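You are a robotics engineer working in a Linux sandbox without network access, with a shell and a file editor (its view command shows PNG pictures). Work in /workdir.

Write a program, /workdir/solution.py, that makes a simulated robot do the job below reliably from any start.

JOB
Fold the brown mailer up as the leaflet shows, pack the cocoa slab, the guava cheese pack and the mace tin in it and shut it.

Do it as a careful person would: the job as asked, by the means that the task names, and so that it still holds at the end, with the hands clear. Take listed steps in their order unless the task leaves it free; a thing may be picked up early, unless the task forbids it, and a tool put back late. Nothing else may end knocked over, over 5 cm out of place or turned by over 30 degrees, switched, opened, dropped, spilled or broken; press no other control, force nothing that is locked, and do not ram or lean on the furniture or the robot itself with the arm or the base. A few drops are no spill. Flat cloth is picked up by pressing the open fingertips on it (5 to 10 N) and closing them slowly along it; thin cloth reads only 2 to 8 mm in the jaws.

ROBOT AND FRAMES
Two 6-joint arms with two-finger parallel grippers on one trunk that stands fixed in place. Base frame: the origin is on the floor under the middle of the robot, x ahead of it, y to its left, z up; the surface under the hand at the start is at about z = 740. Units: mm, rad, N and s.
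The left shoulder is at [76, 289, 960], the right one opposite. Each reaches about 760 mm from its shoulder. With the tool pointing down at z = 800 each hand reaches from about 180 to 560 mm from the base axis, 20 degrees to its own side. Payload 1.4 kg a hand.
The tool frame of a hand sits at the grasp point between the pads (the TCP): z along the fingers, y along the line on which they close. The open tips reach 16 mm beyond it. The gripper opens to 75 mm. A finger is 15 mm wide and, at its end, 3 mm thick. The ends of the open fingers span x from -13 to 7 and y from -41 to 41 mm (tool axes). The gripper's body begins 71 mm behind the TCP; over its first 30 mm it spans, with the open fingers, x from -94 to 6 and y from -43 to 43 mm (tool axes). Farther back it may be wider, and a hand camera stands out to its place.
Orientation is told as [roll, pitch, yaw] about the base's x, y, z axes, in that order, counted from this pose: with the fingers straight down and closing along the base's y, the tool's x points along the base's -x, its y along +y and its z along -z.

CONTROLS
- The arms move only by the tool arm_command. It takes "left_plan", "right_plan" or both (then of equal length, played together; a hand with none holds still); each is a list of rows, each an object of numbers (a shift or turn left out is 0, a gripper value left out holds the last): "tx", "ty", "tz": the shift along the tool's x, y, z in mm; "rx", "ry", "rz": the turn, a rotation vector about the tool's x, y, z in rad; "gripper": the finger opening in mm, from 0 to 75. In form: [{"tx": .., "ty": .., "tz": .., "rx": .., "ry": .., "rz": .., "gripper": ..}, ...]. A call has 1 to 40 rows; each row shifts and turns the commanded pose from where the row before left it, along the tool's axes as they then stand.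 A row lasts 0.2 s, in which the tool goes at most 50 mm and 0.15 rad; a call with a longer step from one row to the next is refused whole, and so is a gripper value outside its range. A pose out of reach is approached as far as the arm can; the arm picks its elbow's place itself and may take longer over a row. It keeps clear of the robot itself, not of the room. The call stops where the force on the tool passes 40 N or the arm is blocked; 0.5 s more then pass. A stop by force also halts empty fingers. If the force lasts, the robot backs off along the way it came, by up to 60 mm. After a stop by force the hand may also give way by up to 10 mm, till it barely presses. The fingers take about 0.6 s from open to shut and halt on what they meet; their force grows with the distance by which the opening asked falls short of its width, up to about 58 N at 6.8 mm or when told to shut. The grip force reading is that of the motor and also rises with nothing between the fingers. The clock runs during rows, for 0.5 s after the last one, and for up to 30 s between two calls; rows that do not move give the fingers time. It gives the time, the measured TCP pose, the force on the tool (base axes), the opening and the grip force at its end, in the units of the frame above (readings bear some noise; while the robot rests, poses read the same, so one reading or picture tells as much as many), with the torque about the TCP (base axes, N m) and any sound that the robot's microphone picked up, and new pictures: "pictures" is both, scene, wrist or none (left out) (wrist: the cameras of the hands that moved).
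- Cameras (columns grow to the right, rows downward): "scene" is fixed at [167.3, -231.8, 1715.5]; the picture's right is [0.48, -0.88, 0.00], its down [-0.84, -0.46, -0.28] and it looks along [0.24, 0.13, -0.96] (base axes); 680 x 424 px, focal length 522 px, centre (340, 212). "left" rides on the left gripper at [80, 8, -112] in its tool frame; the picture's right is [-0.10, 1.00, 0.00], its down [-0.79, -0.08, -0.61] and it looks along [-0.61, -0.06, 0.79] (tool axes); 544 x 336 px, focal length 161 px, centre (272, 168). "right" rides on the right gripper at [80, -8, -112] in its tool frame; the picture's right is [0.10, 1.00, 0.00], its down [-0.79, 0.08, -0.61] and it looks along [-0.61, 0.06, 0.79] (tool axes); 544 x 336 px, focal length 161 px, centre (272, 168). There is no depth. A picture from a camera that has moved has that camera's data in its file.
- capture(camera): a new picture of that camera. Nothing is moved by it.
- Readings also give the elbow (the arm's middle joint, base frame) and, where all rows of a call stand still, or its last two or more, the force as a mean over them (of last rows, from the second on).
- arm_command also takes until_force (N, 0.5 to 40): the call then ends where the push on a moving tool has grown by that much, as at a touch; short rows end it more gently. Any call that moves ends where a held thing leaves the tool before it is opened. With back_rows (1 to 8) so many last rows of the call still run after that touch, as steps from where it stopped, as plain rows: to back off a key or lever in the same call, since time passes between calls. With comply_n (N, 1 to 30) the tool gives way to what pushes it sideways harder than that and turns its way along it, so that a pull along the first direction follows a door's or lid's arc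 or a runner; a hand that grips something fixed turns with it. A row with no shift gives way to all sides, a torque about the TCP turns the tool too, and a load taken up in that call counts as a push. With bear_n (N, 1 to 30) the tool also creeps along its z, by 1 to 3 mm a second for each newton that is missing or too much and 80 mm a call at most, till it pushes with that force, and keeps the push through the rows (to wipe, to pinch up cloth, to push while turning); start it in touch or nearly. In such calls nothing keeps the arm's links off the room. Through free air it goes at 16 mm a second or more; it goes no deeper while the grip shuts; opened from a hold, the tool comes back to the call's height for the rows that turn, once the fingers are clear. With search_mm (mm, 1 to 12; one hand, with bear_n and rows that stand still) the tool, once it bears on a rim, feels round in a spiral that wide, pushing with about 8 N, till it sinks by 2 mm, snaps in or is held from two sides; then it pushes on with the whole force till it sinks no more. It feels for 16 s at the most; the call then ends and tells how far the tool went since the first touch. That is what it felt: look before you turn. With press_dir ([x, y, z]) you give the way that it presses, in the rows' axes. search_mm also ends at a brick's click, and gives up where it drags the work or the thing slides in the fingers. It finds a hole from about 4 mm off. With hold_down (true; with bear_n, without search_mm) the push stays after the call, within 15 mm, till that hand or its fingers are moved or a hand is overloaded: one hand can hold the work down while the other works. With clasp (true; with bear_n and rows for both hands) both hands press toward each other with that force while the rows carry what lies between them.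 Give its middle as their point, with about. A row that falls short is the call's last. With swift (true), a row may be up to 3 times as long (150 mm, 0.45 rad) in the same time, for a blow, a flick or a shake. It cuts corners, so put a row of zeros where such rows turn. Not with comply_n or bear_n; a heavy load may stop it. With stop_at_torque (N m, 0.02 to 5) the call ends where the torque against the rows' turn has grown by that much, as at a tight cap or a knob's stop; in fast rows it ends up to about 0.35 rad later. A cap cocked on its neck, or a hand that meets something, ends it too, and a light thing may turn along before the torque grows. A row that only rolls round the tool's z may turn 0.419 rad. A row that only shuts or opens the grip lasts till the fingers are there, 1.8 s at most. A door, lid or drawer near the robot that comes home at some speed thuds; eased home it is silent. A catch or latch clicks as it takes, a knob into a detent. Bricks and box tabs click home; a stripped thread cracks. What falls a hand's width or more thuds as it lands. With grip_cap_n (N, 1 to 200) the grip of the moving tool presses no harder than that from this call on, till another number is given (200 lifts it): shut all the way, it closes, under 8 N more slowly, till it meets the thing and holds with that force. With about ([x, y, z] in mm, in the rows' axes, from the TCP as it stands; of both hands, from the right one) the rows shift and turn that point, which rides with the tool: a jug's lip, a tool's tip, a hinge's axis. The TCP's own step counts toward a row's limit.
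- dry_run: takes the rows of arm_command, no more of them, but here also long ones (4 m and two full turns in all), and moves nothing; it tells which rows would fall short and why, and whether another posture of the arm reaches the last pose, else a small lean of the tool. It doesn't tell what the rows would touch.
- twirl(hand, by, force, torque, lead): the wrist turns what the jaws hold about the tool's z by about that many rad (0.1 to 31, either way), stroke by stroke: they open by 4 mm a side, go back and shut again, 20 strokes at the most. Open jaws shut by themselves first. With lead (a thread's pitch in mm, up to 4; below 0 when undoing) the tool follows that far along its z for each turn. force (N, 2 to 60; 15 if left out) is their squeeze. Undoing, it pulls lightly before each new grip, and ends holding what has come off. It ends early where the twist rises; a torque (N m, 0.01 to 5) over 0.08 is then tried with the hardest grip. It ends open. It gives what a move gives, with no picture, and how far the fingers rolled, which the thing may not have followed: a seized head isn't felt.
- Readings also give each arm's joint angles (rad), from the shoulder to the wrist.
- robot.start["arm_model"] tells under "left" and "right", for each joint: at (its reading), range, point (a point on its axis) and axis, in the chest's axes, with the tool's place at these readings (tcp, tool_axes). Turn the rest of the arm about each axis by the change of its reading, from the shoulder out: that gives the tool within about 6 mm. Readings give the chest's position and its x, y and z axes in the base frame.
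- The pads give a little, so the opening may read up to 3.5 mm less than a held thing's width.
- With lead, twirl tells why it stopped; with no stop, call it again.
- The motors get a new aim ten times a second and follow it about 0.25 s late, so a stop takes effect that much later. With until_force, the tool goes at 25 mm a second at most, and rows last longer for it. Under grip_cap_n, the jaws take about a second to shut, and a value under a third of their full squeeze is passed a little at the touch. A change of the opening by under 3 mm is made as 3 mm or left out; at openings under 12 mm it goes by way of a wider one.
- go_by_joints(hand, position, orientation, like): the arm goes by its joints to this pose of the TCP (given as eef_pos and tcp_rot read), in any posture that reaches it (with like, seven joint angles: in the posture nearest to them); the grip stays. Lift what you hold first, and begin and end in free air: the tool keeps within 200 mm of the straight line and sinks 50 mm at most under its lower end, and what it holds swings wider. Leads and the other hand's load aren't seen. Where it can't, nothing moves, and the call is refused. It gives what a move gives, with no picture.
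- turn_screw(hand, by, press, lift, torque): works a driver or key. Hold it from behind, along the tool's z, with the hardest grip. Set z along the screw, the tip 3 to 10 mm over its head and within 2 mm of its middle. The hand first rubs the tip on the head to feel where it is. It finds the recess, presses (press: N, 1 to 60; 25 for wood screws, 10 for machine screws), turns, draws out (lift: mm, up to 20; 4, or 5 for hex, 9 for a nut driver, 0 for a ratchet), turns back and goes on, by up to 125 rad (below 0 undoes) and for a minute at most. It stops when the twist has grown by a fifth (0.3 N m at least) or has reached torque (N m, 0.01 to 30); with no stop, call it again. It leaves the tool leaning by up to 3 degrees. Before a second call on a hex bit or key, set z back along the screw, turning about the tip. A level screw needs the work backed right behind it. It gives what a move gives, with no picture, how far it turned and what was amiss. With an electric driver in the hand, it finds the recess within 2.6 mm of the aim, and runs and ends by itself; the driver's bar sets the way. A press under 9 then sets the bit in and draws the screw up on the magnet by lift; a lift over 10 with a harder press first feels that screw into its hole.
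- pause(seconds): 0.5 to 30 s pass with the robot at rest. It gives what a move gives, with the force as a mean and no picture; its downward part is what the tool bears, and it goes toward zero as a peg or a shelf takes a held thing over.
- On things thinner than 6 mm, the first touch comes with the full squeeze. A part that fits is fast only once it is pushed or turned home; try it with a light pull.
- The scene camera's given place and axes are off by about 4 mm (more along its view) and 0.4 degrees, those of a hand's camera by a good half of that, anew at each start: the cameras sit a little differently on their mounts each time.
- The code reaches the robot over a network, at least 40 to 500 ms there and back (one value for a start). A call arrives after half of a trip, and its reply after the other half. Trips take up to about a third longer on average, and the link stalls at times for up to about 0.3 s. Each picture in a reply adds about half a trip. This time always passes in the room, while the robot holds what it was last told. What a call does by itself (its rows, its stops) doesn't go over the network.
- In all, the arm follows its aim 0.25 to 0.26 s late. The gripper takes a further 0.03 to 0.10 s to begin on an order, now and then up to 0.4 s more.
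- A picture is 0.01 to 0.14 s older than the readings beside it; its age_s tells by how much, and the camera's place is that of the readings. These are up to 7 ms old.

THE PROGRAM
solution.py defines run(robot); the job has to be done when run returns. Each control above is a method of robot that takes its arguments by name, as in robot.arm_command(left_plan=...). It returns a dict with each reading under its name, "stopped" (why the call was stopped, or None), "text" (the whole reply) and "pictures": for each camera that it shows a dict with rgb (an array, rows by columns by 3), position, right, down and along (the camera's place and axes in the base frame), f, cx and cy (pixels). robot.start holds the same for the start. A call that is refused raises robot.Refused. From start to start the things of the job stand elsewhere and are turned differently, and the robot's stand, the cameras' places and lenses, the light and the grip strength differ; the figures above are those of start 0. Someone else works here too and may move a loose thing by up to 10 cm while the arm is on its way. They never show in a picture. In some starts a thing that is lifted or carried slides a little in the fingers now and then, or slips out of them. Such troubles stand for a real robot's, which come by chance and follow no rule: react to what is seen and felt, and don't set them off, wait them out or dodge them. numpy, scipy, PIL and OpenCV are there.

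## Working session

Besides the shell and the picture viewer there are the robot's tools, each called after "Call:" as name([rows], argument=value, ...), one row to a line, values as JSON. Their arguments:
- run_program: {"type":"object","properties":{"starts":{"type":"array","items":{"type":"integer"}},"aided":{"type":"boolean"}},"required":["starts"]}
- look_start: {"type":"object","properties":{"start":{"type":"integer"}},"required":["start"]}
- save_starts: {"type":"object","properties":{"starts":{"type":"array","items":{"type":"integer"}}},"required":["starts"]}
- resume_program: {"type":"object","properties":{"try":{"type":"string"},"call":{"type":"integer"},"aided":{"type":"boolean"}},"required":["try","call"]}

Start 0 reads:
time_s: 0.0
left_eef_pos: [322.7, 88.7, 950.6]
left_tcp_rot: [0.005, 0.0, 0.0]
left_force: [-0.3, 1.0, -0.3]
left_torque: [0.0, -0.01, 0.0]
left_finger_gap: 75.0
left_gripper_force: 0.0
left_joint angles: [0.606, 0.394, 0.0, 1.468, 1.283, 1.576, 0.606]
left_elbow: [160.0, 231.1, 1204.0]
right_eef_pos: [368.7, -229.6, 950.1]
right_tcp_rot: [0.0, 0.025, -0.002]
right_force: [0.3, -0.6, -0.2]
right_torque: [-0.01, -0.02, -0.01]
right_finger_gap: 75.0
right_gripper_force: 0.1
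right_joint angles: [0.195, 0.363, 0.0, 1.517, 1.286, 1.567, 0.197]
right_elbow: [170.9, -277.9, 1207.2]
chest position: [-0.2, 0.1, 960.0]
chest axes: [[1.0, -0.0004, 0.0], [0.0004, 1.0, 0.0], [0.0, 0.0, 1.0]]
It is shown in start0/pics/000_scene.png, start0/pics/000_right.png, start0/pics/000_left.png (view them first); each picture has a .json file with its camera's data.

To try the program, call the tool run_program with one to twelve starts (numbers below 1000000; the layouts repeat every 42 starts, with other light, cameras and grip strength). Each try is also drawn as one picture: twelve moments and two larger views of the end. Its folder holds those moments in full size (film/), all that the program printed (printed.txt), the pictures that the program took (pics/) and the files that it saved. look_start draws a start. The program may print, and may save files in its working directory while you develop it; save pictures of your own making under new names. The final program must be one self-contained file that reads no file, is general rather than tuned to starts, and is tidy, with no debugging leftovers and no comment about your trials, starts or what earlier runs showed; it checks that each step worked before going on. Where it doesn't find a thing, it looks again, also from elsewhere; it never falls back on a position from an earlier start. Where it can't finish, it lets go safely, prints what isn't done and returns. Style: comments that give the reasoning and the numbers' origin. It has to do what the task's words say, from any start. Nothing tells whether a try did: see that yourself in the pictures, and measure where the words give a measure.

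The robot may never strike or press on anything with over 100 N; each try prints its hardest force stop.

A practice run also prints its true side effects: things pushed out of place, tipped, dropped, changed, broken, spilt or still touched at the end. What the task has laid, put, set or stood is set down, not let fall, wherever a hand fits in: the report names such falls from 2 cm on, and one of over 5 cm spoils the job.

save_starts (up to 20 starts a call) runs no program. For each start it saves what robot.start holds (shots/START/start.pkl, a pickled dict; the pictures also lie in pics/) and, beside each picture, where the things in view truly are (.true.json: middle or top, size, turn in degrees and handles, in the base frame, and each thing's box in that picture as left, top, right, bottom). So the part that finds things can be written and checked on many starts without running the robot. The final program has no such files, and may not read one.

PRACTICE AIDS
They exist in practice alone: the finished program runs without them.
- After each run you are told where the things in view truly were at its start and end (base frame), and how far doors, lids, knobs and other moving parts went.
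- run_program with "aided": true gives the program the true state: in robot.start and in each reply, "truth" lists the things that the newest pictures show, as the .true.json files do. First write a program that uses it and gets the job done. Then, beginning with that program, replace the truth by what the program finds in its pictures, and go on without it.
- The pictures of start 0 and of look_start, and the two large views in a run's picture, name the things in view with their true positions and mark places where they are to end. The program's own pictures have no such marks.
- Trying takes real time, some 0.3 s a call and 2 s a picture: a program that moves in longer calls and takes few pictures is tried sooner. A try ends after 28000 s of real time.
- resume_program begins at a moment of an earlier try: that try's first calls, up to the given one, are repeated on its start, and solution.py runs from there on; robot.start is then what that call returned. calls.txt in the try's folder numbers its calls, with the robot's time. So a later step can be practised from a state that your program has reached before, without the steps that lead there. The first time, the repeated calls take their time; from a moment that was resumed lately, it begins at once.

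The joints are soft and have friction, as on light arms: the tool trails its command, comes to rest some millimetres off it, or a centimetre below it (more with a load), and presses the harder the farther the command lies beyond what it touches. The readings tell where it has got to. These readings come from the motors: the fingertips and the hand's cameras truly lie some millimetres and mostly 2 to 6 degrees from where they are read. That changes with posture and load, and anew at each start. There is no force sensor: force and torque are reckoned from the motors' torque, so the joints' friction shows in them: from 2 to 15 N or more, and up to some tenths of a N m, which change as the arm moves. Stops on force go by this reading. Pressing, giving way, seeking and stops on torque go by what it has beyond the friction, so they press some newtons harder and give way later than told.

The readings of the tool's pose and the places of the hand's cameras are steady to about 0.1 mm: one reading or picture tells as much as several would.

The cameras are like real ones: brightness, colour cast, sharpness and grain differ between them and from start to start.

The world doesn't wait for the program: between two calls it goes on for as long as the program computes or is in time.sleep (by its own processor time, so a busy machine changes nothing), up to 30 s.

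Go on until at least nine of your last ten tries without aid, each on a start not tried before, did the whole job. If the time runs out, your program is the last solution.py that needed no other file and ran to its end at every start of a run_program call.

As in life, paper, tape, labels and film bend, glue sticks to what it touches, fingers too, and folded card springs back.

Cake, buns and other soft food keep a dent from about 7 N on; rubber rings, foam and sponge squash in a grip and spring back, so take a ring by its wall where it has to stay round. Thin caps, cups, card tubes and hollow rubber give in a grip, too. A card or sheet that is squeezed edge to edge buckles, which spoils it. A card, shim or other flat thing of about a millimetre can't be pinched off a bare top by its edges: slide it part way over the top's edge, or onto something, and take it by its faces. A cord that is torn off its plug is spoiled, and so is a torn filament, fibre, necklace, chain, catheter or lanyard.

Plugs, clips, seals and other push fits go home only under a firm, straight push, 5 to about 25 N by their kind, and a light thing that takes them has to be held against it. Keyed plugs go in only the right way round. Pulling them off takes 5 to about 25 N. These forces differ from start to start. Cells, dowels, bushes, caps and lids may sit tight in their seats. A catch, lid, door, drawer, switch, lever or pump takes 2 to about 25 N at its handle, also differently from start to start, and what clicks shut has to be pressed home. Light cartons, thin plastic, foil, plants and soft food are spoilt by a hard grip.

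```bash
cd /workdir; ls -laR . | head -50; cat start0/pics/*.json; nproc; free -g
```

```text
.:
total 16
drwxr-xr-x  4 agent agent 4096 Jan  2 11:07 .
drwxr-xr-x 22 root  root  4096 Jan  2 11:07 ..
drwxr-xr-x  2 agent agent 4096 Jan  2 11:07 pics
drwxr-xr-x  3 agent agent 4096 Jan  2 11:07 start0

./pics:
total 8
drwxr-xr-x 2 agent agent 4096 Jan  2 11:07 .
drwxr-xr-x 4 agent agent 4096 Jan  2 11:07 ..

./start0:
total 12
drwxr-xr-x 3 agent agent 4096 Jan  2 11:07 .
drwxr-xr-x 4 agent agent 4096 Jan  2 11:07 ..
drwxr-xr-x 2 agent agent 4096 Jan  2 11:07 pics

./start0/pics:
total 980
drwxr-xr-x 2 agent agent   4096 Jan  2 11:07 .
drwxr-xr-x 3 agent agent   4096 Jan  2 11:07 ..
-rw-r--r-- 1 agent agent    196 Jan  1  1970 000_left.json
-rw-r--r-- 1 agent agent 240070 Jan  1  1970 000_left.png
-rw-r--r-- 1 agent agent    195 Jan  1  1970 000_right.json
-rw-r--r-- 1 agent agent 303768 Jan  1  1970 000_right.png
-rw-r--r-- 1 agent agent    197 Jan  1  1970 000_scene.json
-rw-r--r-- 1 agent agent 432545 Jan  1  1970 000_scene.png
{"position": [244.7, 96.7, 1061.7], "right": [0.0976, 0.9953, 0.0057], "down": [0.7873, -0.0807, 0.6113], "along": [0.6088, -0.0551, -0.7914], "f": 160.7, "cx": 272.0, "cy": 168.0, "age_s": 0.019}{"position": [291.7, -236.3, 1063.1], "right": [-0.0969, 0.9953, 0.0014], "down": [0.8015, 0.0772, 0.5929], "along": [0.59, 0.0586, -0.8052], "f": 160.7, "cx": 272.0, "cy": 168.0, "age_s": 0.045}{"position": [167.3, -231.8, 1715.5], "right": [0.4807, -0.8769, 0.0], "down": [-0.8425, -0.4618, -0.2775], "along": [0.2433, 0.1334, -0.9607], "f": 522.0, "cx": 340.0, "cy": 212.0, "age_s": 0.096}2
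               total        used        free      shared  buff/cache   available
Mem:               3           0           3           0           0           3
Swap:              0           0           0
```

View /workdir/start0/pics/000_scene.png

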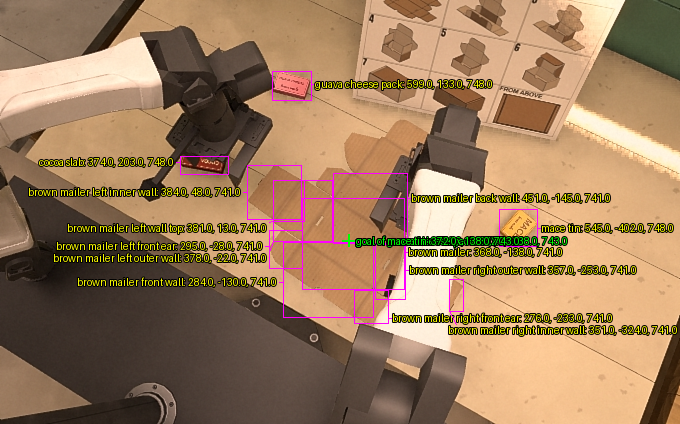

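View /workdir/start0/pics/000_right.png

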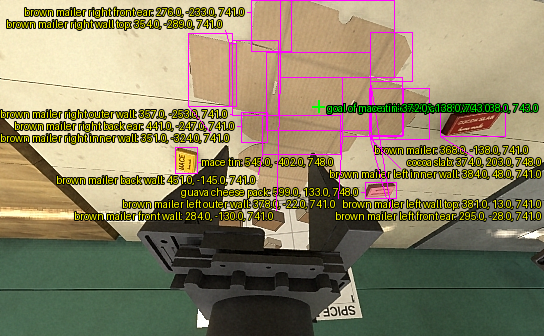

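View /workdir/start0/pics/000_left.png

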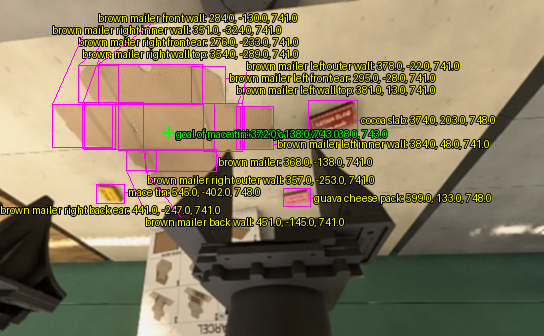

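Call:
save_starts(starts=[0,1,2,3,4,5,6,7,8,9,10,11,12,13,14,15,16,17,18,19])

```text
shots/0: start.pkl, pics/000_scene.true.json, pics/000_right.true.json, pics/000_left.true.json
shots/1: start.pkl, pics/000_scene.true.json, pics/000_right.true.json, pics/000_left.true.json
shots/2: start.pkl, pics/000_scene.true.json, pics/000_right.true.json, pics/000_left.true.json
shots/3: start.pkl, pics/000_scene.true.json, pics/000_right.true.json, pics/000_left.true.json
shots/4: start.pkl, pics/000_scene.true.json, pics/000_right.true.json, pics/000_left.true.json
shots/5: start.pkl, pics/000_scene.true.json, pics/000_right.true.json, pics/000_left.true.json
shots/6: start.pkl, pics/000_scene.true.json, pics/000_right.true.json, pics/000_left.true.json
shots/7: start.pkl, pics/000_scene.true.json, pics/000_right.true.json, pics/000_left.true.json
shots/8: start.pkl, pics/000_scene.true.json, pics/000_right.true.json, pics/000_left.true.json
shots/9: start.pkl, pics/000_scene.true.json, pics/000_right.true.json, pics/000_left.true.json
shots/10: start.pkl, pics/000_scene.true.json, pics/000_right.true.json, pics/000_left.true.json
shots/11: start.pkl, pics/000_scene.true.json, pics/000_right.true.json, pics/000_left.true.json
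shots/12: start.pkl, pics/000_scene.true.json, pics/000_right.true.json, pics/000_left.true.json
shots/13: start.pkl, pics/000_scene.true.json, pics/000_right.true.json, pics/000_left.true.json
shots/14: start.pkl, pics/000_scene.true.json, pics/000_right.true.json, pics/000_left.true.json
shots/15: start.pkl, pics/000_scene.true.json, pics/000_right.true.json, pics/000_left.true.json
shots/16: start.pkl, pics/000_scene.true.json, pics/000_right.true.json, pics/000_left.true.json
shots/17: start.pkl, pics/000_scene.true.json, pics/000_right.true.json, pics/000_left.true.json
shots/18: start.pkl, pics/000_scene.true.json, pics/000_right.true.json, pics/000_left.true.json
shots/19: start.pkl, pics/000_scene.true.json, pics/000_right.true.json, pics/000_left.true.json
```

Call:
look_start(start=1)

```text
time_s: 0.0
left_eef_pos: [295.4, 409.6, 1009.9]
left_tcp_rot: [0.002, -0.002, -0.002]
left_force: [0.5, -0.2, -0.4]
left_torque: [0.03, 0.01, -0.02]
left_finger_gap: 75.0
left_gripper_force: 0.0
left_joint angles: [-0.374, 0.11, 0.0, 1.59, 1.44, 1.573, -0.375]
left_elbow: [105.8, 318.0, 1221.8]
right_eef_pos: [320.3, -231.2, 979.5]
right_tcp_rot: [0.005, -0.002, -0.002]
right_force: [-0.1, -1.4, 0.0]
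right_torque: [-0.01, -0.03, -0.01]
right_finger_gap: 75.0
right_gripper_force: 0.0
right_joint angles: [0.22, 0.148, 0.0, 1.667, 1.323, 1.566, 0.222]
right_elbow: [118.2, -287.0, 1221.0]
chest position: [-0.1, 0.1, 959.7]
chest axes: [[1.0, -0.0004, 0.0], [0.0004, 1.0, 0.0], [0.0, 0.0, 1.0]]
pictures: runs/002_start1/pics/000_scene.png, runs/002_start1/pics/000_right.png, runs/002_start1/pics/000_left.png
```

```bash
cd /workdir; ls -R shots/0; cat shots/0/pics/000_scene.true.json; echo; python3 -c "
import pickle
d=pickle.load(open('shots/0/start.pkl','rb'))
for k,v in d.items():
    if k!='pictures': print(k,':',v)
print(d['pictures'].keys(), d['pictures']['scene'].keys())
"
```

```text
shots/0:
pics
start.pkl

shots/0/pics:
000_left.json
000_left.png
000_left.true.json
000_right.json
000_right.png
000_right.true.json
000_scene.json
000_scene.png
000_scene.true.json
{"time_s": 0.0, "things": [{"name": "brown mailer", "centre": [368.0, -138.0, 741.0], "size": [166.0, 103.0, 3.0], "yaw": -95.0, "tilt": 0, "foot_top_z": [740.0, 743.0], "box": [302, 198, 404, 289]}, {"name": "cocoa slab", "centre": [374.0, 203.0, 748.0], "size": [85.0, 45.0, 16.0], "yaw": 108.0, "tilt": 0, "foot_top_z": [740.0, 756.0], "box": [180, 156, 228, 174]}, {"name": "brown mailer inside", "top": [372.0, -138.0, 743.0], "size": [122.0, 76.0], "yaw": -95.0}, {"name": "guava cheese pack", "centre": [599.0, 133.0, 748.0], "size": [70.0, 42.0, 16.0], "yaw": -77.0, "tilt": 0, "foot_top_z": [740.0, 756.0], "box": [272, 71, 311, 100]}, {"name": "mace tin", "centre": [545.0, -402.0, 748.0], "size": [62.0, 44.0, 16.0], "yaw": 166.0, "tilt": 0, "foot_top_z": [740.0, 756.0], "box": [499, 209, 537, 246]}, {"name": "brown mailer right outer wall", "centre": [357.0, -253.0, 741.0], "moves": "turns", "axis": [-1.0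, 0.09, 0.0], "pivot": [360.0, -221.0, 741.0], "now": -0.0, "shut_open": [90.0, 0.0], "box": [375, 244, 405, 299]}, {"name": "brown mailer right wall top", "centre": [354.0, -289.0, 741.0], "moves": "turns", "axis": [-1.0, 0.09, 0.0], "pivot": [354.0, -285.0, 741.0], "now": -0.0, "shut_open": [90.0, 0.0]}, {"name": "brown mailer right back ear", "centre": [441.0, -247.0, 741.0], "handles": [[435.0, -264.0, 741.0]], "moves": "turns", "axis": [-1.0, 0.09, 0.0], "pivot": [445.0, -225.0, 741.0], "now": 0.0, "shut_open": [90.0, 0.0]}, {"name": "brown mailer left inner wall", "centre": [384.0, 48.0, 741.0], "handles": [[387.0, 73.0, 741.0]], "moves": "turns", "axis": [1.0, -0.09, 0.0], "pivot": [382.0, 17.0, 741.0], "now": -0.0, "shut_open": [90.0, 0.0], "box": [247, 165, 301, 219]}, {"name": "brown mailer right front ear", "centre": [276.0, -233.0, 741.0], "handles": [[278.0, -250.0, 741.0]], "moves": "turns", "axis": [-1.0, 0.09, 0.0], "pivot": [276.0, -210.0, 741.0], "now": -0.0, "shut_open": [90.0, 0.0], "box": [354, 290, 388, 323]}, {"name": "brown mailer left wall top", "centre": [381.0, 13.0, 741.0], "moves": "turns", "axis": [1.0, -0.09, 0.0], "pivot": [381.0, 10.0, 741.0], "now": -0.0, "shut_open": [90.0, 0.0], "box": [273, 180, 304, 221]}, {"name": "brown mailer right inner wall", "centre": [351.0, -324.0, 741.0], "handles": [[349.0, -348.0, 741.0]], "moves": "turns", "axis": [-1.0, 0.09, 0.0], "pivot": [354.0, -292.0, 741.0], "now": -0.0, "shut_open": [90.0, 0.0], "box": [449, 279, 463, 311]}, {"name": "brown mailer back wall", "centre": [451.0, -145.0, 741.0], "moves": "turns", "axis": [-0.09, -1.0, 0.0], "pivot": [419.0, -142.0, 741.0], "now": -0.0, "shut_open": [90.0, 0.0], "box": [333, 173, 407, 243]}, {"name": "brown mailer left front ear", "centre": [295.0, -28.0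, 741.0], "handles": [[300.0, -12.0, 741.0]], "moves": "turns", "axis": [1.0, -0.09, 0.0], "pivot": [290.0, -51.0, 741.0], "now": -0.0, "shut_open": [90.0, 0.0], "box": [269, 230, 302, 268]}, {"name": "brown mailer left outer wall", "centre": [378.0, -22.0, 741.0], "moves": "turns", "axis": [1.0, -0.09, 0.0], "pivot": [375.0, -55.0, 741.0], "now": -0.0, "shut_open": [90.0, 0.0], "box": [273, 180, 332, 241]}, {"name": "brown mailer front wall", "centre": [284.0, -130.0, 741.0], "moves": "turns", "axis": [0.09, 1.0, 0.0], "pivot": [316.0, -133.0, 741.0], "now": 0.0, "shut_open": [90.0, 0.0], "box": [283, 242, 373, 317]}]}
stopped : None
text : time_s: 0.0
left_eef_pos: [322.7, 88.7, 950.6]
left_tcp_rot: [0.005, 0.0, 0.0]
left_force: [-0.3, 1.0, -0.3]
left_torque: [0.0, -0.01, 0.0]
left_finger_gap: 75.0
left_gripper_force: 0.0
left_joint angles: [0.606, 0.394, 0.0, 1.468, 1.283, 1.576, 0.606]
left_elbow: [160.0, 231.1, 1204.0]
right_eef_pos: [368.7, -229.6, 950.1]
right_tcp_rot: [0.0, 0.025, -0.002]
right_force: [0.3, -0.6, -0.2]
right_torque: [-0.01, -0.02, -0.01]
right_finger_gap: 75.0
right_gripper_force: 0.1
right_joint angles: [0.195, 0.363, 0.0, 1.517, 1.286, 1.567, 0.197]
right_elbow: [170.9, -277.9, 1207.2]
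chest position: [-0.2, 0.1, 960.0]
chest axes: [[1.0, -0.0004, 0.0], [0.0004, 1.0, 0.0], [0.0, 0.0, 1.0]]
time_s : 0.0
left_eef_pos : [322.7, 88.7, 950.6]
left_tcp_rot : [0.005, 0.0, 0.0]
left_force : [-0.3, 1.0, -0.3]
left_torque : [0.0, -0.01, 0.0]
left_finger_gap : 75.0
left_gripper_force : 0.0
left_joint angles : [0.606, 0.394, 0.0, 1.468, 1.283, 1.576, 0.606]
left_elbow : [160.0, 231.1, 1204.0]
right_eef_pos : [368.7, -229.6, 950.1]
right_tcp_rot : [0.0, 0.025, -0.002]
right_force : [0.3, -0.6, -0.2]
right_torque : [-0.01, -0.02, -0.01]
right_finger_gap : 75.0
right_gripper_force : 0.1
right_joint angles : [0.195, 0.363, 0.0, 1.517, 1.286, 1.567, 0.197]
right_elbow : [170.9, -277.9, 1207.2]
chest position : [-0.2, 0.1, 960.0]
chest axes : [[1.0, -0.0004, 0.0], [0.0004, 1.0, 0.0], [0.0, 0.0, 1.0]]
arm_model : {'left': {'at': [0.60528, 0.39392, 0.0, 1.46835, 1.28282, 1.57568, 0.60511], 'range': [[-2.58309, 3.01942], [-1.53589, 2.05949], [0.0, 0.0], [0.03491, 3.05433], [-1.53589, 1.53589], [0.03491, 3.10669], [-2.05949, 2.05949]], 'point': [[60.0, 300.0, -40.9], [76.4, 288.6, 0.0], [76.4, 288.6, 0.0], [159.7, 230.9, 243.8], [366.9, 87.6, 230.9], [399.2, 65.3, 156.7], [366.7, 88.0, 121.6]], 'axis': [[0.0, 0.0, -1.0], [0.5691, 0.8223, 0.0], [0.0, 0.0, 0.0], [0.5691, 0.8223, 0.0], [0.5691, 0.8223, 0.0], [0.8223, -0.5691, -0.0035], [0.0001, -0.0061, 1.0]], 'slides': [False, False, False, False, False, False, False], 'tcp': [322.7, 88.8, -9.4], 'tool_axes': [[-1.0, 0.0003, 0.0001], [0.0003, 1.0, 0.0061], [-0.0001, 0.0061, -1.0]]}, 'right': {'at': [0.19583, 0.36285, 0.0, 1.51669, 1.28543, 1.56696, 0.1967], 'range': [[-2.58309, 3.01942], [-1.53589, 2.05949], [0.0, 0.0], [0.03491, 3.05433], [-1.53589, 1.53589], [0.03491, 3.10669], [-2.05949, 2.05949]], 'point': [[60.0, -300.0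, -40.9], [79.6, -296.1, 0.0], [79.6, -296.1, 0.0], [171.5, -277.8, 246.8], [418.4, -228.9, 229.5], [455.4, -221.6, 154.6], [415.9, -229.3, 120.2]], 'axis': [[0.0, 0.0, 1.0], [-0.1946, 0.9809, 0.0], [0.0, 0.0, 0.0], [-0.1946, 0.9809, 0.0], [-0.1946, 0.9809, 0.0], [-0.9806, -0.1945, 0.0234], [-0.0237, -0.0008, -0.9997]], 'slides': [False, False, False, False, False, False, False], 'tcp': [368.8, -229.3, -9.7], 'tool_axes': [[-0.9997, 0.0009, 0.0237], [0.0008, 1.0, -0.0008], [-0.0237, -0.0008, -0.9997]]}}
dict_keys(['scene', 'right', 'left']) dict_keys(['position', 'right', 'down', 'along', 'f', 'cx', 'cy', 'age_s', 'rgb'])
```

View /workdir/runs/002_start1/pics/000_scene.png

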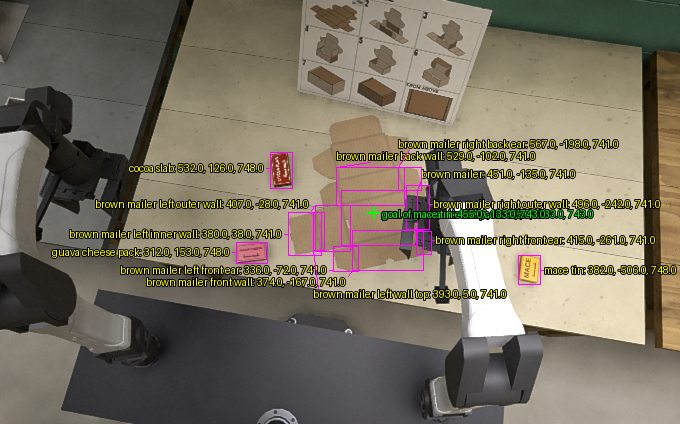

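Call:
save_starts(starts=[20,21,22,23,24,25,26,27,28,29,30,31,32,33,34,35,36,37,38,39])

```text
shots/20: start.pkl, pics/000_scene.true.json, pics/000_right.true.json, pics/000_left.true.json
shots/21: start.pkl, pics/000_scene.true.json, pics/000_right.true.json, pics/000_left.true.json
shots/22: start.pkl, pics/000_scene.true.json, pics/000_right.true.json, pics/000_left.true.json
shots/23: start.pkl, pics/000_scene.true.json, pics/000_right.true.json, pics/000_left.true.json
shots/24: start.pkl, pics/000_scene.true.json, pics/000_right.true.json, pics/000_left.true.json
shots/25: start.pkl, pics/000_scene.true.json, pics/000_right.true.json, pics/000_left.true.json
shots/26: start.pkl, pics/000_scene.true.json, pics/000_right.true.json, pics/000_left.true.json
shots/27: start.pkl, pics/000_scene.true.json, pics/000_right.true.json, pics/000_left.true.json
shots/28: start.pkl, pics/000_scene.true.json, pics/000_right.true.json, pics/000_left.true.json
shots/29: start.pkl, pics/000_scene.true.json, pics/000_right.true.json, pics/000_left.true.json
shots/30: start.pkl, pics/000_scene.true.json, pics/000_right.true.json, pics/000_left.true.json
shots/31: start.pkl, pics/000_scene.true.json, pics/000_right.true.json, pics/000_left.true.json
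shots/32: start.pkl, pics/000_scene.true.json, pics/000_right.true.json, pics/000_left.true.json
shots/33: start.pkl, pics/000_scene.true.json, pics/000_right.true.json, pics/000_left.true.json
shots/34: start.pkl, pics/000_scene.true.json, pics/000_right.true.json, pics/000_left.true.json
shots/35: start.pkl, pics/000_scene.true.json, pics/000_right.true.json, pics/000_left.true.json
shots/36: start.pkl, pics/000_scene.true.json, pics/000_right.true.json, pics/000_left.true.json
shots/37: start.pkl, pics/000_scene.true.json, pics/000_right.true.json, pics/000_left.true.json
shots/38: start.pkl, pics/000_scene.true.json, pics/000_right.true.json, pics/000_left.true.json
shots/39: start.pkl, pics/000_scene.true.json, pics/000_right.true.json, pics/000_left.true.json
```

Call:
save_starts(starts=[40,41])

```text
shots/40: start.pkl, pics/000_scene.true.json, pics/000_right.true.json, pics/000_left.true.json
shots/41: start.pkl, pics/000_scene.true.json, pics/000_right.true.json, pics/000_left.true.json
```

```bash
cd /workdir; mkdir -p tmp; python3 -c "
import json,glob
for s in range(42):
    try: d=json.load(open(f'shots/{s}/pics/000_scene.true.json'))
    except Exception as e: print(s,e); continue
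    T={}
    for c in ['scene','left','right']:
        for t in json.load(open(f'shots/{s}/pics/000_{c}.true.json'))['things']: T[t['name']]=t
    o=[]
    for n,t in T.items():
        if 'size' in t and 'centre' in t: o.append(f\"{n[:5]} {[int(v) for v in t['centre']]} {[int(v) for v in t['size']]} {t['yaw']:.0f}\")
    print(s,' | '.join(sorted(o)))
"
```

```text
0 brown [368, -138, 741] [166, 103, 3] -95 | cocoa [374, 203, 748] [85, 45, 16] 108 | guava [599, 133, 748] [70, 42, 16] -77 | mace  [545, -402, 748] [62, 44, 16] 166
1 brown [451, -135, 741] [166, 103, 3] -67 | cocoa [532, 126, 748] [85, 45, 16] 18 | guava [312, 153, 748] [70, 42, 16] -74 | mace  [382, -506, 748] [62, 44, 16] -3
2 brown [340, -126, 741] [166, 103, 3] -102 | cocoa [306, 180, 748] [85, 45, 16] -119 | guava [521, 42, 748] [70, 42, 16] -76 | mace  [362, -436, 748] [62, 44, 16] -143
3 brown [393, -39, 741] [166, 103, 3] -135 | cocoa [492, 321, 748] [85, 45, 16] 96 | guava [613, 189, 748] [70, 42, 16] 21 | mace  [626, -364, 748] [62, 44, 16] -76
4 brown [426, -34, 741] [166, 103, 3] -170 | cocoa [237, 364, 748] [85, 45, 16] -80 | guava [218, 274, 748] [70, 42, 16] -3 | mace  [353, -364, 748] [62, 44, 16] -51
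5 brown [371, -16, 741] [166, 103, 3] 51 | cocoa [250, 339, 748] [85, 45, 16] -5 | guava [475, 362, 748] [70, 42, 16] -154 | mace  [483, -195, 748] [62, 44, 16] 32
6 brown [296, -125, 741] [166, 103, 3] 134 | cocoa [415, 99, 748] [85, 45, 16] 129 | guava [338, 227, 748] [70, 42, 16] 12 | mace  [273, -498, 748] [62, 44, 16] -145
7 brown [336, -262, 741] [166, 103, 3] -108 | cocoa [545, 144, 748] [85, 45, 16] -38 | guava [446, 29, 748] [70, 42, 16] -161 | mace  [299, -548, 748] [62, 44, 16] 37
8 brown [307, 55, 741] [166, 103, 3] -107 | cocoa [229, 371, 748] [85, 45, 16] -114 | guava [324, 327, 748] [70, 42, 16] 153 | mace  [404, -181, 748] [62, 44, 16] 87
9 brown [479, -265, 741] [166, 103, 3] -28 | cocoa [475, 340, 748] [85, 45, 16] 124 | guava [333, 19, 748] [70, 42, 16] -113 | mace  [498, -516, 748] [62, 44, 16] 109
10 brown [410, 11, 741] [166, 103, 3] 98 | cocoa [373, 446, 748] [85, 45, 16] 61 | guava [246, 278, 748] [70, 42, 16] -8 | mace  [307, -227, 748] [62, 44, 16] 84
11 brown [462, -156, 741] [166, 103, 3] -94 | cocoa [439, 193, 748] [85, 45, 16] -112 | guava [623, 126, 748] [70, 42, 16] 129 | mace  [569, -406, 748] [62, 44, 16] 169
12 brown [495, 35, 741] [166, 103, 3] 74 | cocoa [373, 252, 748] [85, 45, 16] -39 | guava [574, 335, 748] [70, 42, 16] -129 | mace  [329, -132, 748] [62, 44, 16] 113
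13 brown [337, 82, 741] [166, 103, 3] -71 | cocoa [307, 332, 748] [85, 45, 16] -24 | guava [550, 353, 748] [70, 42, 16] -17 | mace  [541, -138, 748] [62, 44, 16] 147
14 brown [485, -216, 741] [166, 103, 3] -98 | cocoa [456, 294, 748] [85, 45, 16] -46 | guava [542, 80, 748] [70, 42, 16] -81 | mace  [584, -426, 748] [62, 44, 16] -149
15 brown [488, -63, 741] [166, 103, 3] 77 | cocoa [596, 205, 748] [85, 45, 16] 81 | guava [489, 318, 748] [70, 42, 16] 131 | mace  [434, -361, 748] [62, 44, 16] -128
16 brown [357, 69, 741] [166, 103, 3] 145 | cocoa [571, 196, 748] [85, 45, 16] -14 | guava [337, 302, 748] [70, 42, 16] 141 | mace  [286, -460, 748] [62, 44, 16] -132
17 brown [465, -12, 741] [166, 103, 3] 110 | cocoa [260, 277, 748] [85, 45, 16] 129 | guava [307, 136, 748] [70, 42, 16] 61 | mace  [533, -421, 748] [62, 44, 16] -3
18 brown [357, -92, 741] [166, 103, 3] -70 | cocoa [353, 177, 748] [85, 45, 16] 168 | guava [473, 187, 748] [70, 42, 16] -123 | mace  [331, -385, 748] [62, 44, 16] -78
19 brown [312, -224, 741] [166, 103, 3] 75 | cocoa [391, 84, 748] [85, 45, 16] -180 | guava [299, 148, 748] [70, 42, 16] 171 | mace  [326, -498, 748] [62, 44, 16] 122
20 brown [477, 107, 741] [166, 103, 3] -155 | cocoa [286, 192, 748] [85, 45, 16] 167 | guava [425, 357, 748] [70, 42, 16] 173 | mace  [413, -233, 748] [62, 44, 16] 177
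21 brown [410, -30, 741] [166, 103, 3] -84 | cocoa [313, 315, 748] [85, 45, 16] 25 | guava [478, 200, 748] [70, 42, 16] 67 | mace  [307, -396, 748] [62, 44, 16] 8
22 brown [489, -30, 741] [166, 103, 3] 41 | cocoa [651, 362, 748] [85, 45, 16] 72 | guava [300, 380, 748] [70, 42, 16] 39 | mace  [468, -304, 748] [62, 44, 16] 169
23 brown [420, -88, 741] [166, 103, 3] -166 | cocoa [342, 262, 748] [85, 45, 16] 4 | guava [405, 143, 748] [70, 42, 16] -94 | mace  [669, -411, 748] [62, 44, 16] -164
24 brown [461, 53, 741] [166, 103, 3] -164 | cocoa [394, 343, 748] [85, 45, 16] -166 | guava [367, 231, 748] [70, 42, 16] -40 | mace  [391, -247, 748] [62, 44, 16] -155
25 brown [447, 33, 741] [166, 103, 3] 2 | cocoa [555, 455, 748] [85, 45, 16] 9 | guava [510, 356, 748] [70, 42, 16] 174 | mace  [467, -149, 748] [62, 44, 16] -27
26 brown [461, -77, 741] [166, 103, 3] 23 | cocoa [282, 249, 748] [85, 45, 16] 96 | guava [421, 274, 748] [70, 42, 16] -122 | mace  [363, -482, 748] [62, 44, 16] 142
27 brown [442, -290, 741] [166, 103, 3] -1 | cocoa [497, 97, 748] [85, 45, 16] 116 | guava [391, 94, 748] [70, 42, 16] -70 | mace  [360, -536, 748] [62, 44, 16] 147
28 brown [376, -84, 741] [166, 103, 3] -105 | cocoa [424, 182, 748] [85, 45, 16] 58 | guava [584, 276, 748] [70, 42, 16] 77 | mace  [589, -315, 748] [62, 44, 16] 84
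29 brown [369, -175, 741] [166, 103, 3] -32 | cocoa [345, 351, 748] [85, 45, 16] 69 | guava [394, 158, 748] [70, 42, 16] -59 | mace  [324, -364, 748] [62, 44, 16] 143
30 brown [496, 20, 741] [166, 103, 3] 92 | cocoa [577, 376, 748] [85, 45, 16] -164 | guava [654, 248, 748] [70, 42, 16] 31 | mace  [374, -177, 748] [62, 44, 16] -115
31 brown [406, 39, 741] [166, 103, 3] 59 | cocoa [612, 264, 748] [85, 45, 16] 161 | guava [476, 429, 748] [70, 42, 16] -19 | mace  [454, -241, 748] [62, 44, 16] -107
32 brown [238, -37, 741] [166, 103, 3] -89 | cocoa [351, 344, 748] [85, 45, 16] -121 | guava [456, 206, 748] [70, 42, 16] 8 | mace  [448, -280, 748] [62, 44, 16] 57
33 brown [387, -231, 741] [166, 103, 3] -67 | cocoa [335, 109, 748] [85, 45, 16] 109 | guava [443, 239, 748] [70, 42, 16] -145 | mace  [232, -441, 748] [62, 44, 16] 176
34 brown [341, 49, 741] [166, 103, 3] -81 | cocoa [543, 255, 748] [85, 45, 16] -61 | guava [552, 411, 748] [70, 42, 16] -31 | mace  [595, -233, 748] [62, 44, 16] -163
35 brown [491, -168, 741] [166, 103, 3] 44 | cocoa [563, 426, 748] [85, 45, 16] -103 | guava [587, 198, 748] [70, 42, 16] -150 | mace  [495, -403, 748] [62, 44, 16] -118
36 brown [269, -56, 741] [166, 103, 3] -138 | cocoa [241, 285, 748] [85, 45, 16] -178 | guava [378, 276, 748] [70, 42, 16] 177 | mace  [264, -390, 748] [62, 44, 16] 46
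37 brown [313, -20, 741] [166, 103, 3] -78 | cocoa [287, 393, 748] [85, 45, 16] -164 | guava [417, 202, 748] [70, 42, 16] -132 | mace  [294, -333, 748] [62, 44, 16] -162
38 brown [456, 106, 741] [166, 103, 3] -179 | cocoa [336, 235, 748] [85, 45, 16] 34 | guava [394, 431, 748] [70, 42, 16] -116 | mace  [413, -268, 748] [62, 44, 16] 81
39 brown [384, -102, 741] [166, 103, 3] 91 | cocoa [400, 170, 748] [85, 45, 16] -119 | guava [523, 63, 748] [70, 42, 16] -173 | mace  [407, -417, 748] [62, 44, 16] -161
40 brown [386, -57, 741] [166, 103, 3] -61 | cocoa [393, 323, 748] [85, 45, 16] -151 | guava [305, 199, 748] [70, 42, 16] 107 | mace  [365, -352, 748] [62, 44, 16] 178
41 brown [371, -78, 741] [166, 103, 3] -92 | cocoa [296, 317, 748] [85, 45, 16] -12 | guava [549, 151, 748] [70, 42, 16] -49 | mace  [508, -287, 748] [62, 44, 16] -35
```

```bash
cd /workdir; cat > tmp/mont.py <<'E'
import sys
from PIL import Image, ImageDraw
def mont(files,out,cols,scale=1.0,labels=None):
    ims=[Image.open(f).convert('RGB') if isinstance(f,str) else f for f in files]
    w=int(max(i.width for i in ims)*scale);h=int(max(i.height for i in ims)*scale)
    rows=(len(ims)+cols-1)//cols
    M=Image.new('RGB',(w*cols,h*rows))
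    for k,i in enumerate(ims):
        i=i.resize((int(i.width*scale),int(i.height*scale)),Image.LANCZOS)
        d=ImageDraw.Draw(i); d.text((3,3),str(labels[k]) if labels else (files[k][-28:] if isinstance(files[k],str) else str(k)),fill=(0,255,255))
        M.paste(i,((k%cols)*w,(k//cols)*h))
    M.save(out)
if __name__=='__main__':
    mont(sys.argv[4:],sys.argv[1],int(sys.argv[2]),float(sys.argv[3]))
E
python3 tmp/mont.py tmp/m0.png 3 0.9 $(for i in 0 1 2 3 4 5 6 7 8 9 10 11; do echo shots/$i/pics/000_scene.png; done)
```

```text
(no output)
```

View /workdir/tmp/m0.png

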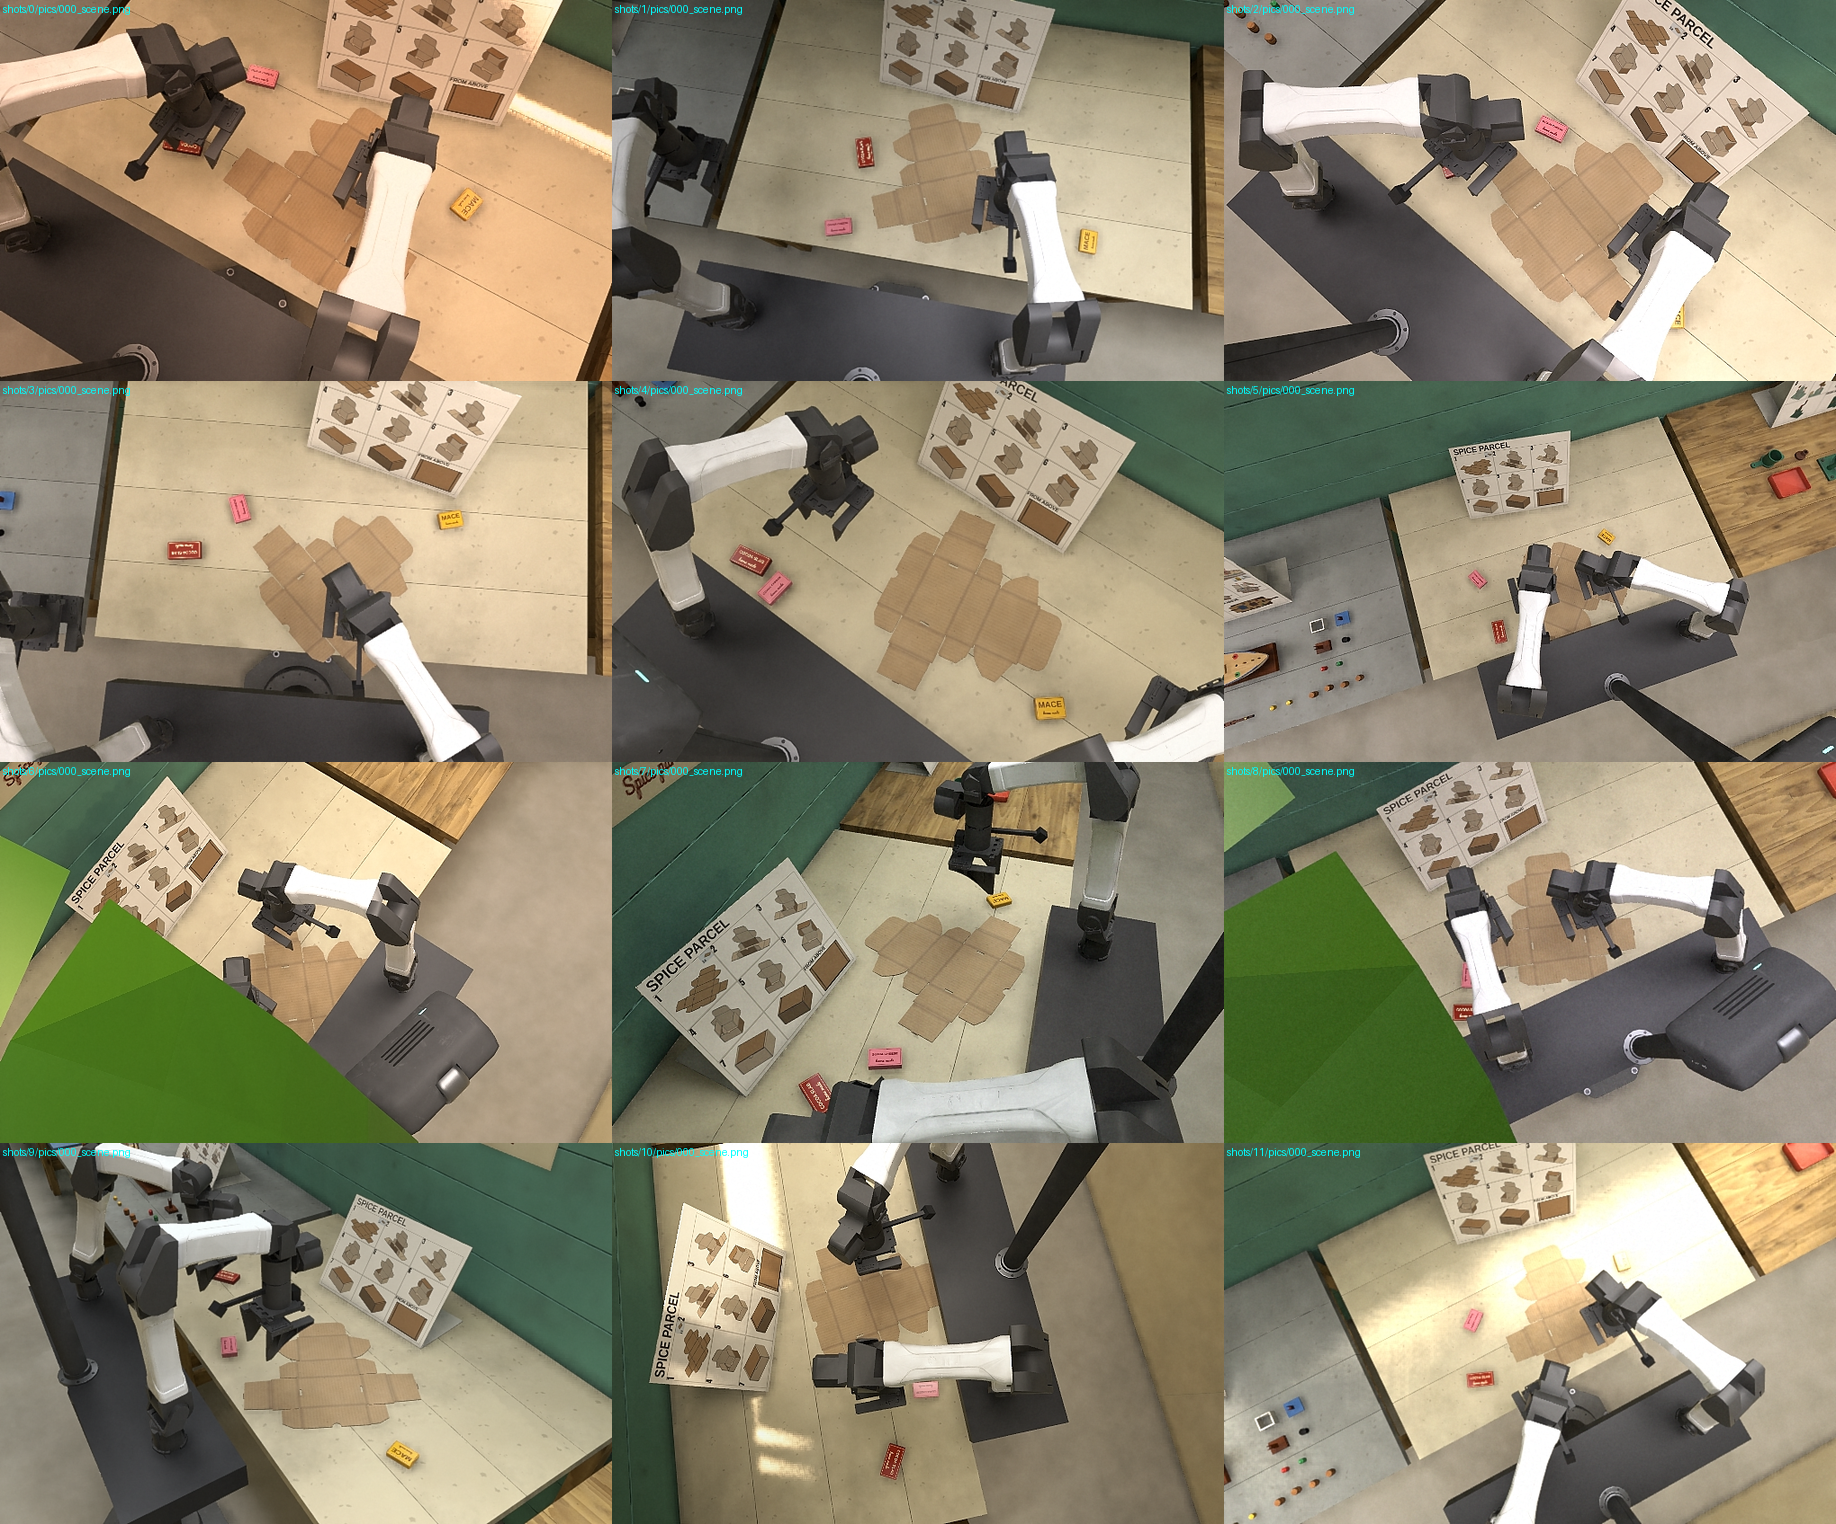

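```bash
cd /workdir; python3 -c "
from PIL import Image
a=Image.open('shots/7/pics/000_scene.png').crop((10,90,290,380)).resize((1120,1160),Image.LANCZOS).rotate(-40,Image.BICUBIC)
b=Image.open('shots/4/pics/000_scene.png').crop((270,120,520,360)).resize((1000,960),Image.LANCZOS)
a.save('tmp/a.png'); b.save('tmp/b.png')
import json
for t in json.load(open('shots/4/pics/000_scene.true.json'))['things']: print(t)
"
```

```text
{'name': 'brown mailer', 'centre': [426.0, -34.0, 741.0], 'size': [166.0, 103.0, 3.0], 'yaw': -170.0, 'tilt': 0, 'foot_top_z': [740.0, 743.0], 'box': [322, 193, 404, 284]}
{'name': 'cocoa slab', 'centre': [237.0, 364.0, 748.0], 'size': [85.0, 45.0, 16.0], 'yaw': -80.0, 'tilt': 0, 'foot_top_z': [740.0, 756.0], 'box': [131, 182, 179, 218]}
{'name': 'brown mailer inside', 'top': [427.0, -38.0, 743.0], 'size': [122.0, 76.0], 'yaw': -170.0}
{'name': 'guava cheese pack', 'centre': [218.0, 274.0, 748.0], 'size': [70.0, 42.0, 16.0], 'yaw': -3.0, 'tilt': 0, 'foot_top_z': [740.0, 756.0], 'box': [161, 211, 201, 250]}
{'name': 'mace tin', 'centre': [353.0, -364.0, 748.0], 'size': [62.0, 44.0, 16.0], 'yaw': -51.0, 'tilt': 0, 'foot_top_z': [740.0, 756.0], 'box': [468, 351, 505, 378]}
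{'name': 'brown mailer front wall', 'centre': [411.0, 48.0, 741.0], 'moves': 'turns', 'axis': [0.98, 0.17, 0.0], 'pivot': [417.0, 17.0, 741.0], 'now': 0.0, 'shut_open': [90.0, 0.0], 'box': [294, 182, 357, 261]}
{'name': 'brown mailer right front ear', 'centre': [311.0, 29.0, 741.0], 'handles': [[295.0, 23.0, 741.0]], 'moves': 'turns', 'axis': [-0.17, 0.98, 0.0], 'pivot': [333.0, 36.0, 741.0], 'now': -0.0, 'shut_open': [90.0, 0.0], 'box': [291, 248, 322, 280]}
{'name': 'brown mailer left front ear', 'centre': [513.0, 65.0, 741.0], 'handles': [[530.0, 64.0, 741.0]], 'moves': 'turns', 'axis': [0.17, -0.98, 0.0], 'pivot': [490.0, 63.0, 741.0], 'now': -0.0, 'shut_open': [90.0, 0.0], 'box': [331, 168, 365, 194]}
{'name': 'brown mailer right outer wall', 'centre': [312.0, -54.0, 741.0], 'moves': 'turns', 'axis': [-0.17, 0.98, 0.0], 'pivot': [344.0, -48.0, 741.0], 'now': -0.0, 'shut_open': [90.0, 0.0], 'box': [307, 262, 369, 314]}
{'name': 'brown mailer tuck flap', 'centre': [469.0, -275.0, 741.0], 'handles': [[472.0, -296.0, 741.0]], 'moves': 'turns', 'axis': [-0.98, -0.17, 0.0], 'pivot': [464.0, -247.0, 741.0], 'now': -0.0, 'shut_open': [90.0, 0.0], 'box': [451, 253, 500, 323]}
{'name': 'brown mailer right wall top', 'centre': [276.0, -60.0, 741.0], 'moves': 'turns', 'axis': [-0.17, 0.98, 0.0], 'pivot': [280.0, -60.0, 741.0], 'now': -0.0, 'shut_open': [90.0, 0.0], 'box': [308, 292, 354, 316]}
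{'name': 'brown mailer right inner wall', 'centre': [242.0, -66.0, 741.0], 'handles': [[218.0, -71.0, 741.0]], 'moves': 'turns', 'axis': [-0.17, 0.98, 0.0], 'pivot': [273.0, -61.0, 741.0], 'now': -0.0, 'shut_open': [90.0, 0.0], 'box': [294, 294, 352, 345]}
{'name': 'brown mailer left outer wall', 'centre': [540.0, -14.0, 741.0], 'moves': 'turns', 'axis': [0.17, -0.98, 0.0], 'pivot': [508.0, -20.0, 741.0], 'now': -0.0, 'shut_open': [90.0, 0.0], 'box': [358, 168, 417, 213]}
{'name': 'brown mailer right lid wing', 'centre': [360.0, -214.0, 741.0], 'handles': [[338.0, -228.0, 741.0]], 'moves': 'turns', 'axis': [-0.17, 0.98, 0.0], 'pivot': [384.0, -209.0, 741.0], 'now': 0.0, 'shut_open': [90.0, 0.0], 'box': [402, 294, 446, 335]}
{'name': 'brown mailer left wall top', 'centre': [576.0, -8.0, 741.0], 'moves': 'turns', 'axis': [0.17, -0.98, 0.0], 'pivot': [572.0, -8.0, 741.0], 'now': -0.0, 'shut_open': [90.0, 0.0], 'box': [373, 167, 416, 187]}
{'name': 'brown mailer back wall', 'centre': [441.0, -117.0, 741.0], 'moves': 'turns', 'axis': [-0.98, -0.17, 0.0], 'pivot': [435.0, -85.0, 741.0], 'now': -0.0, 'shut_open': [90.0, 0.0], 'box': [370, 215, 432, 297]}
```

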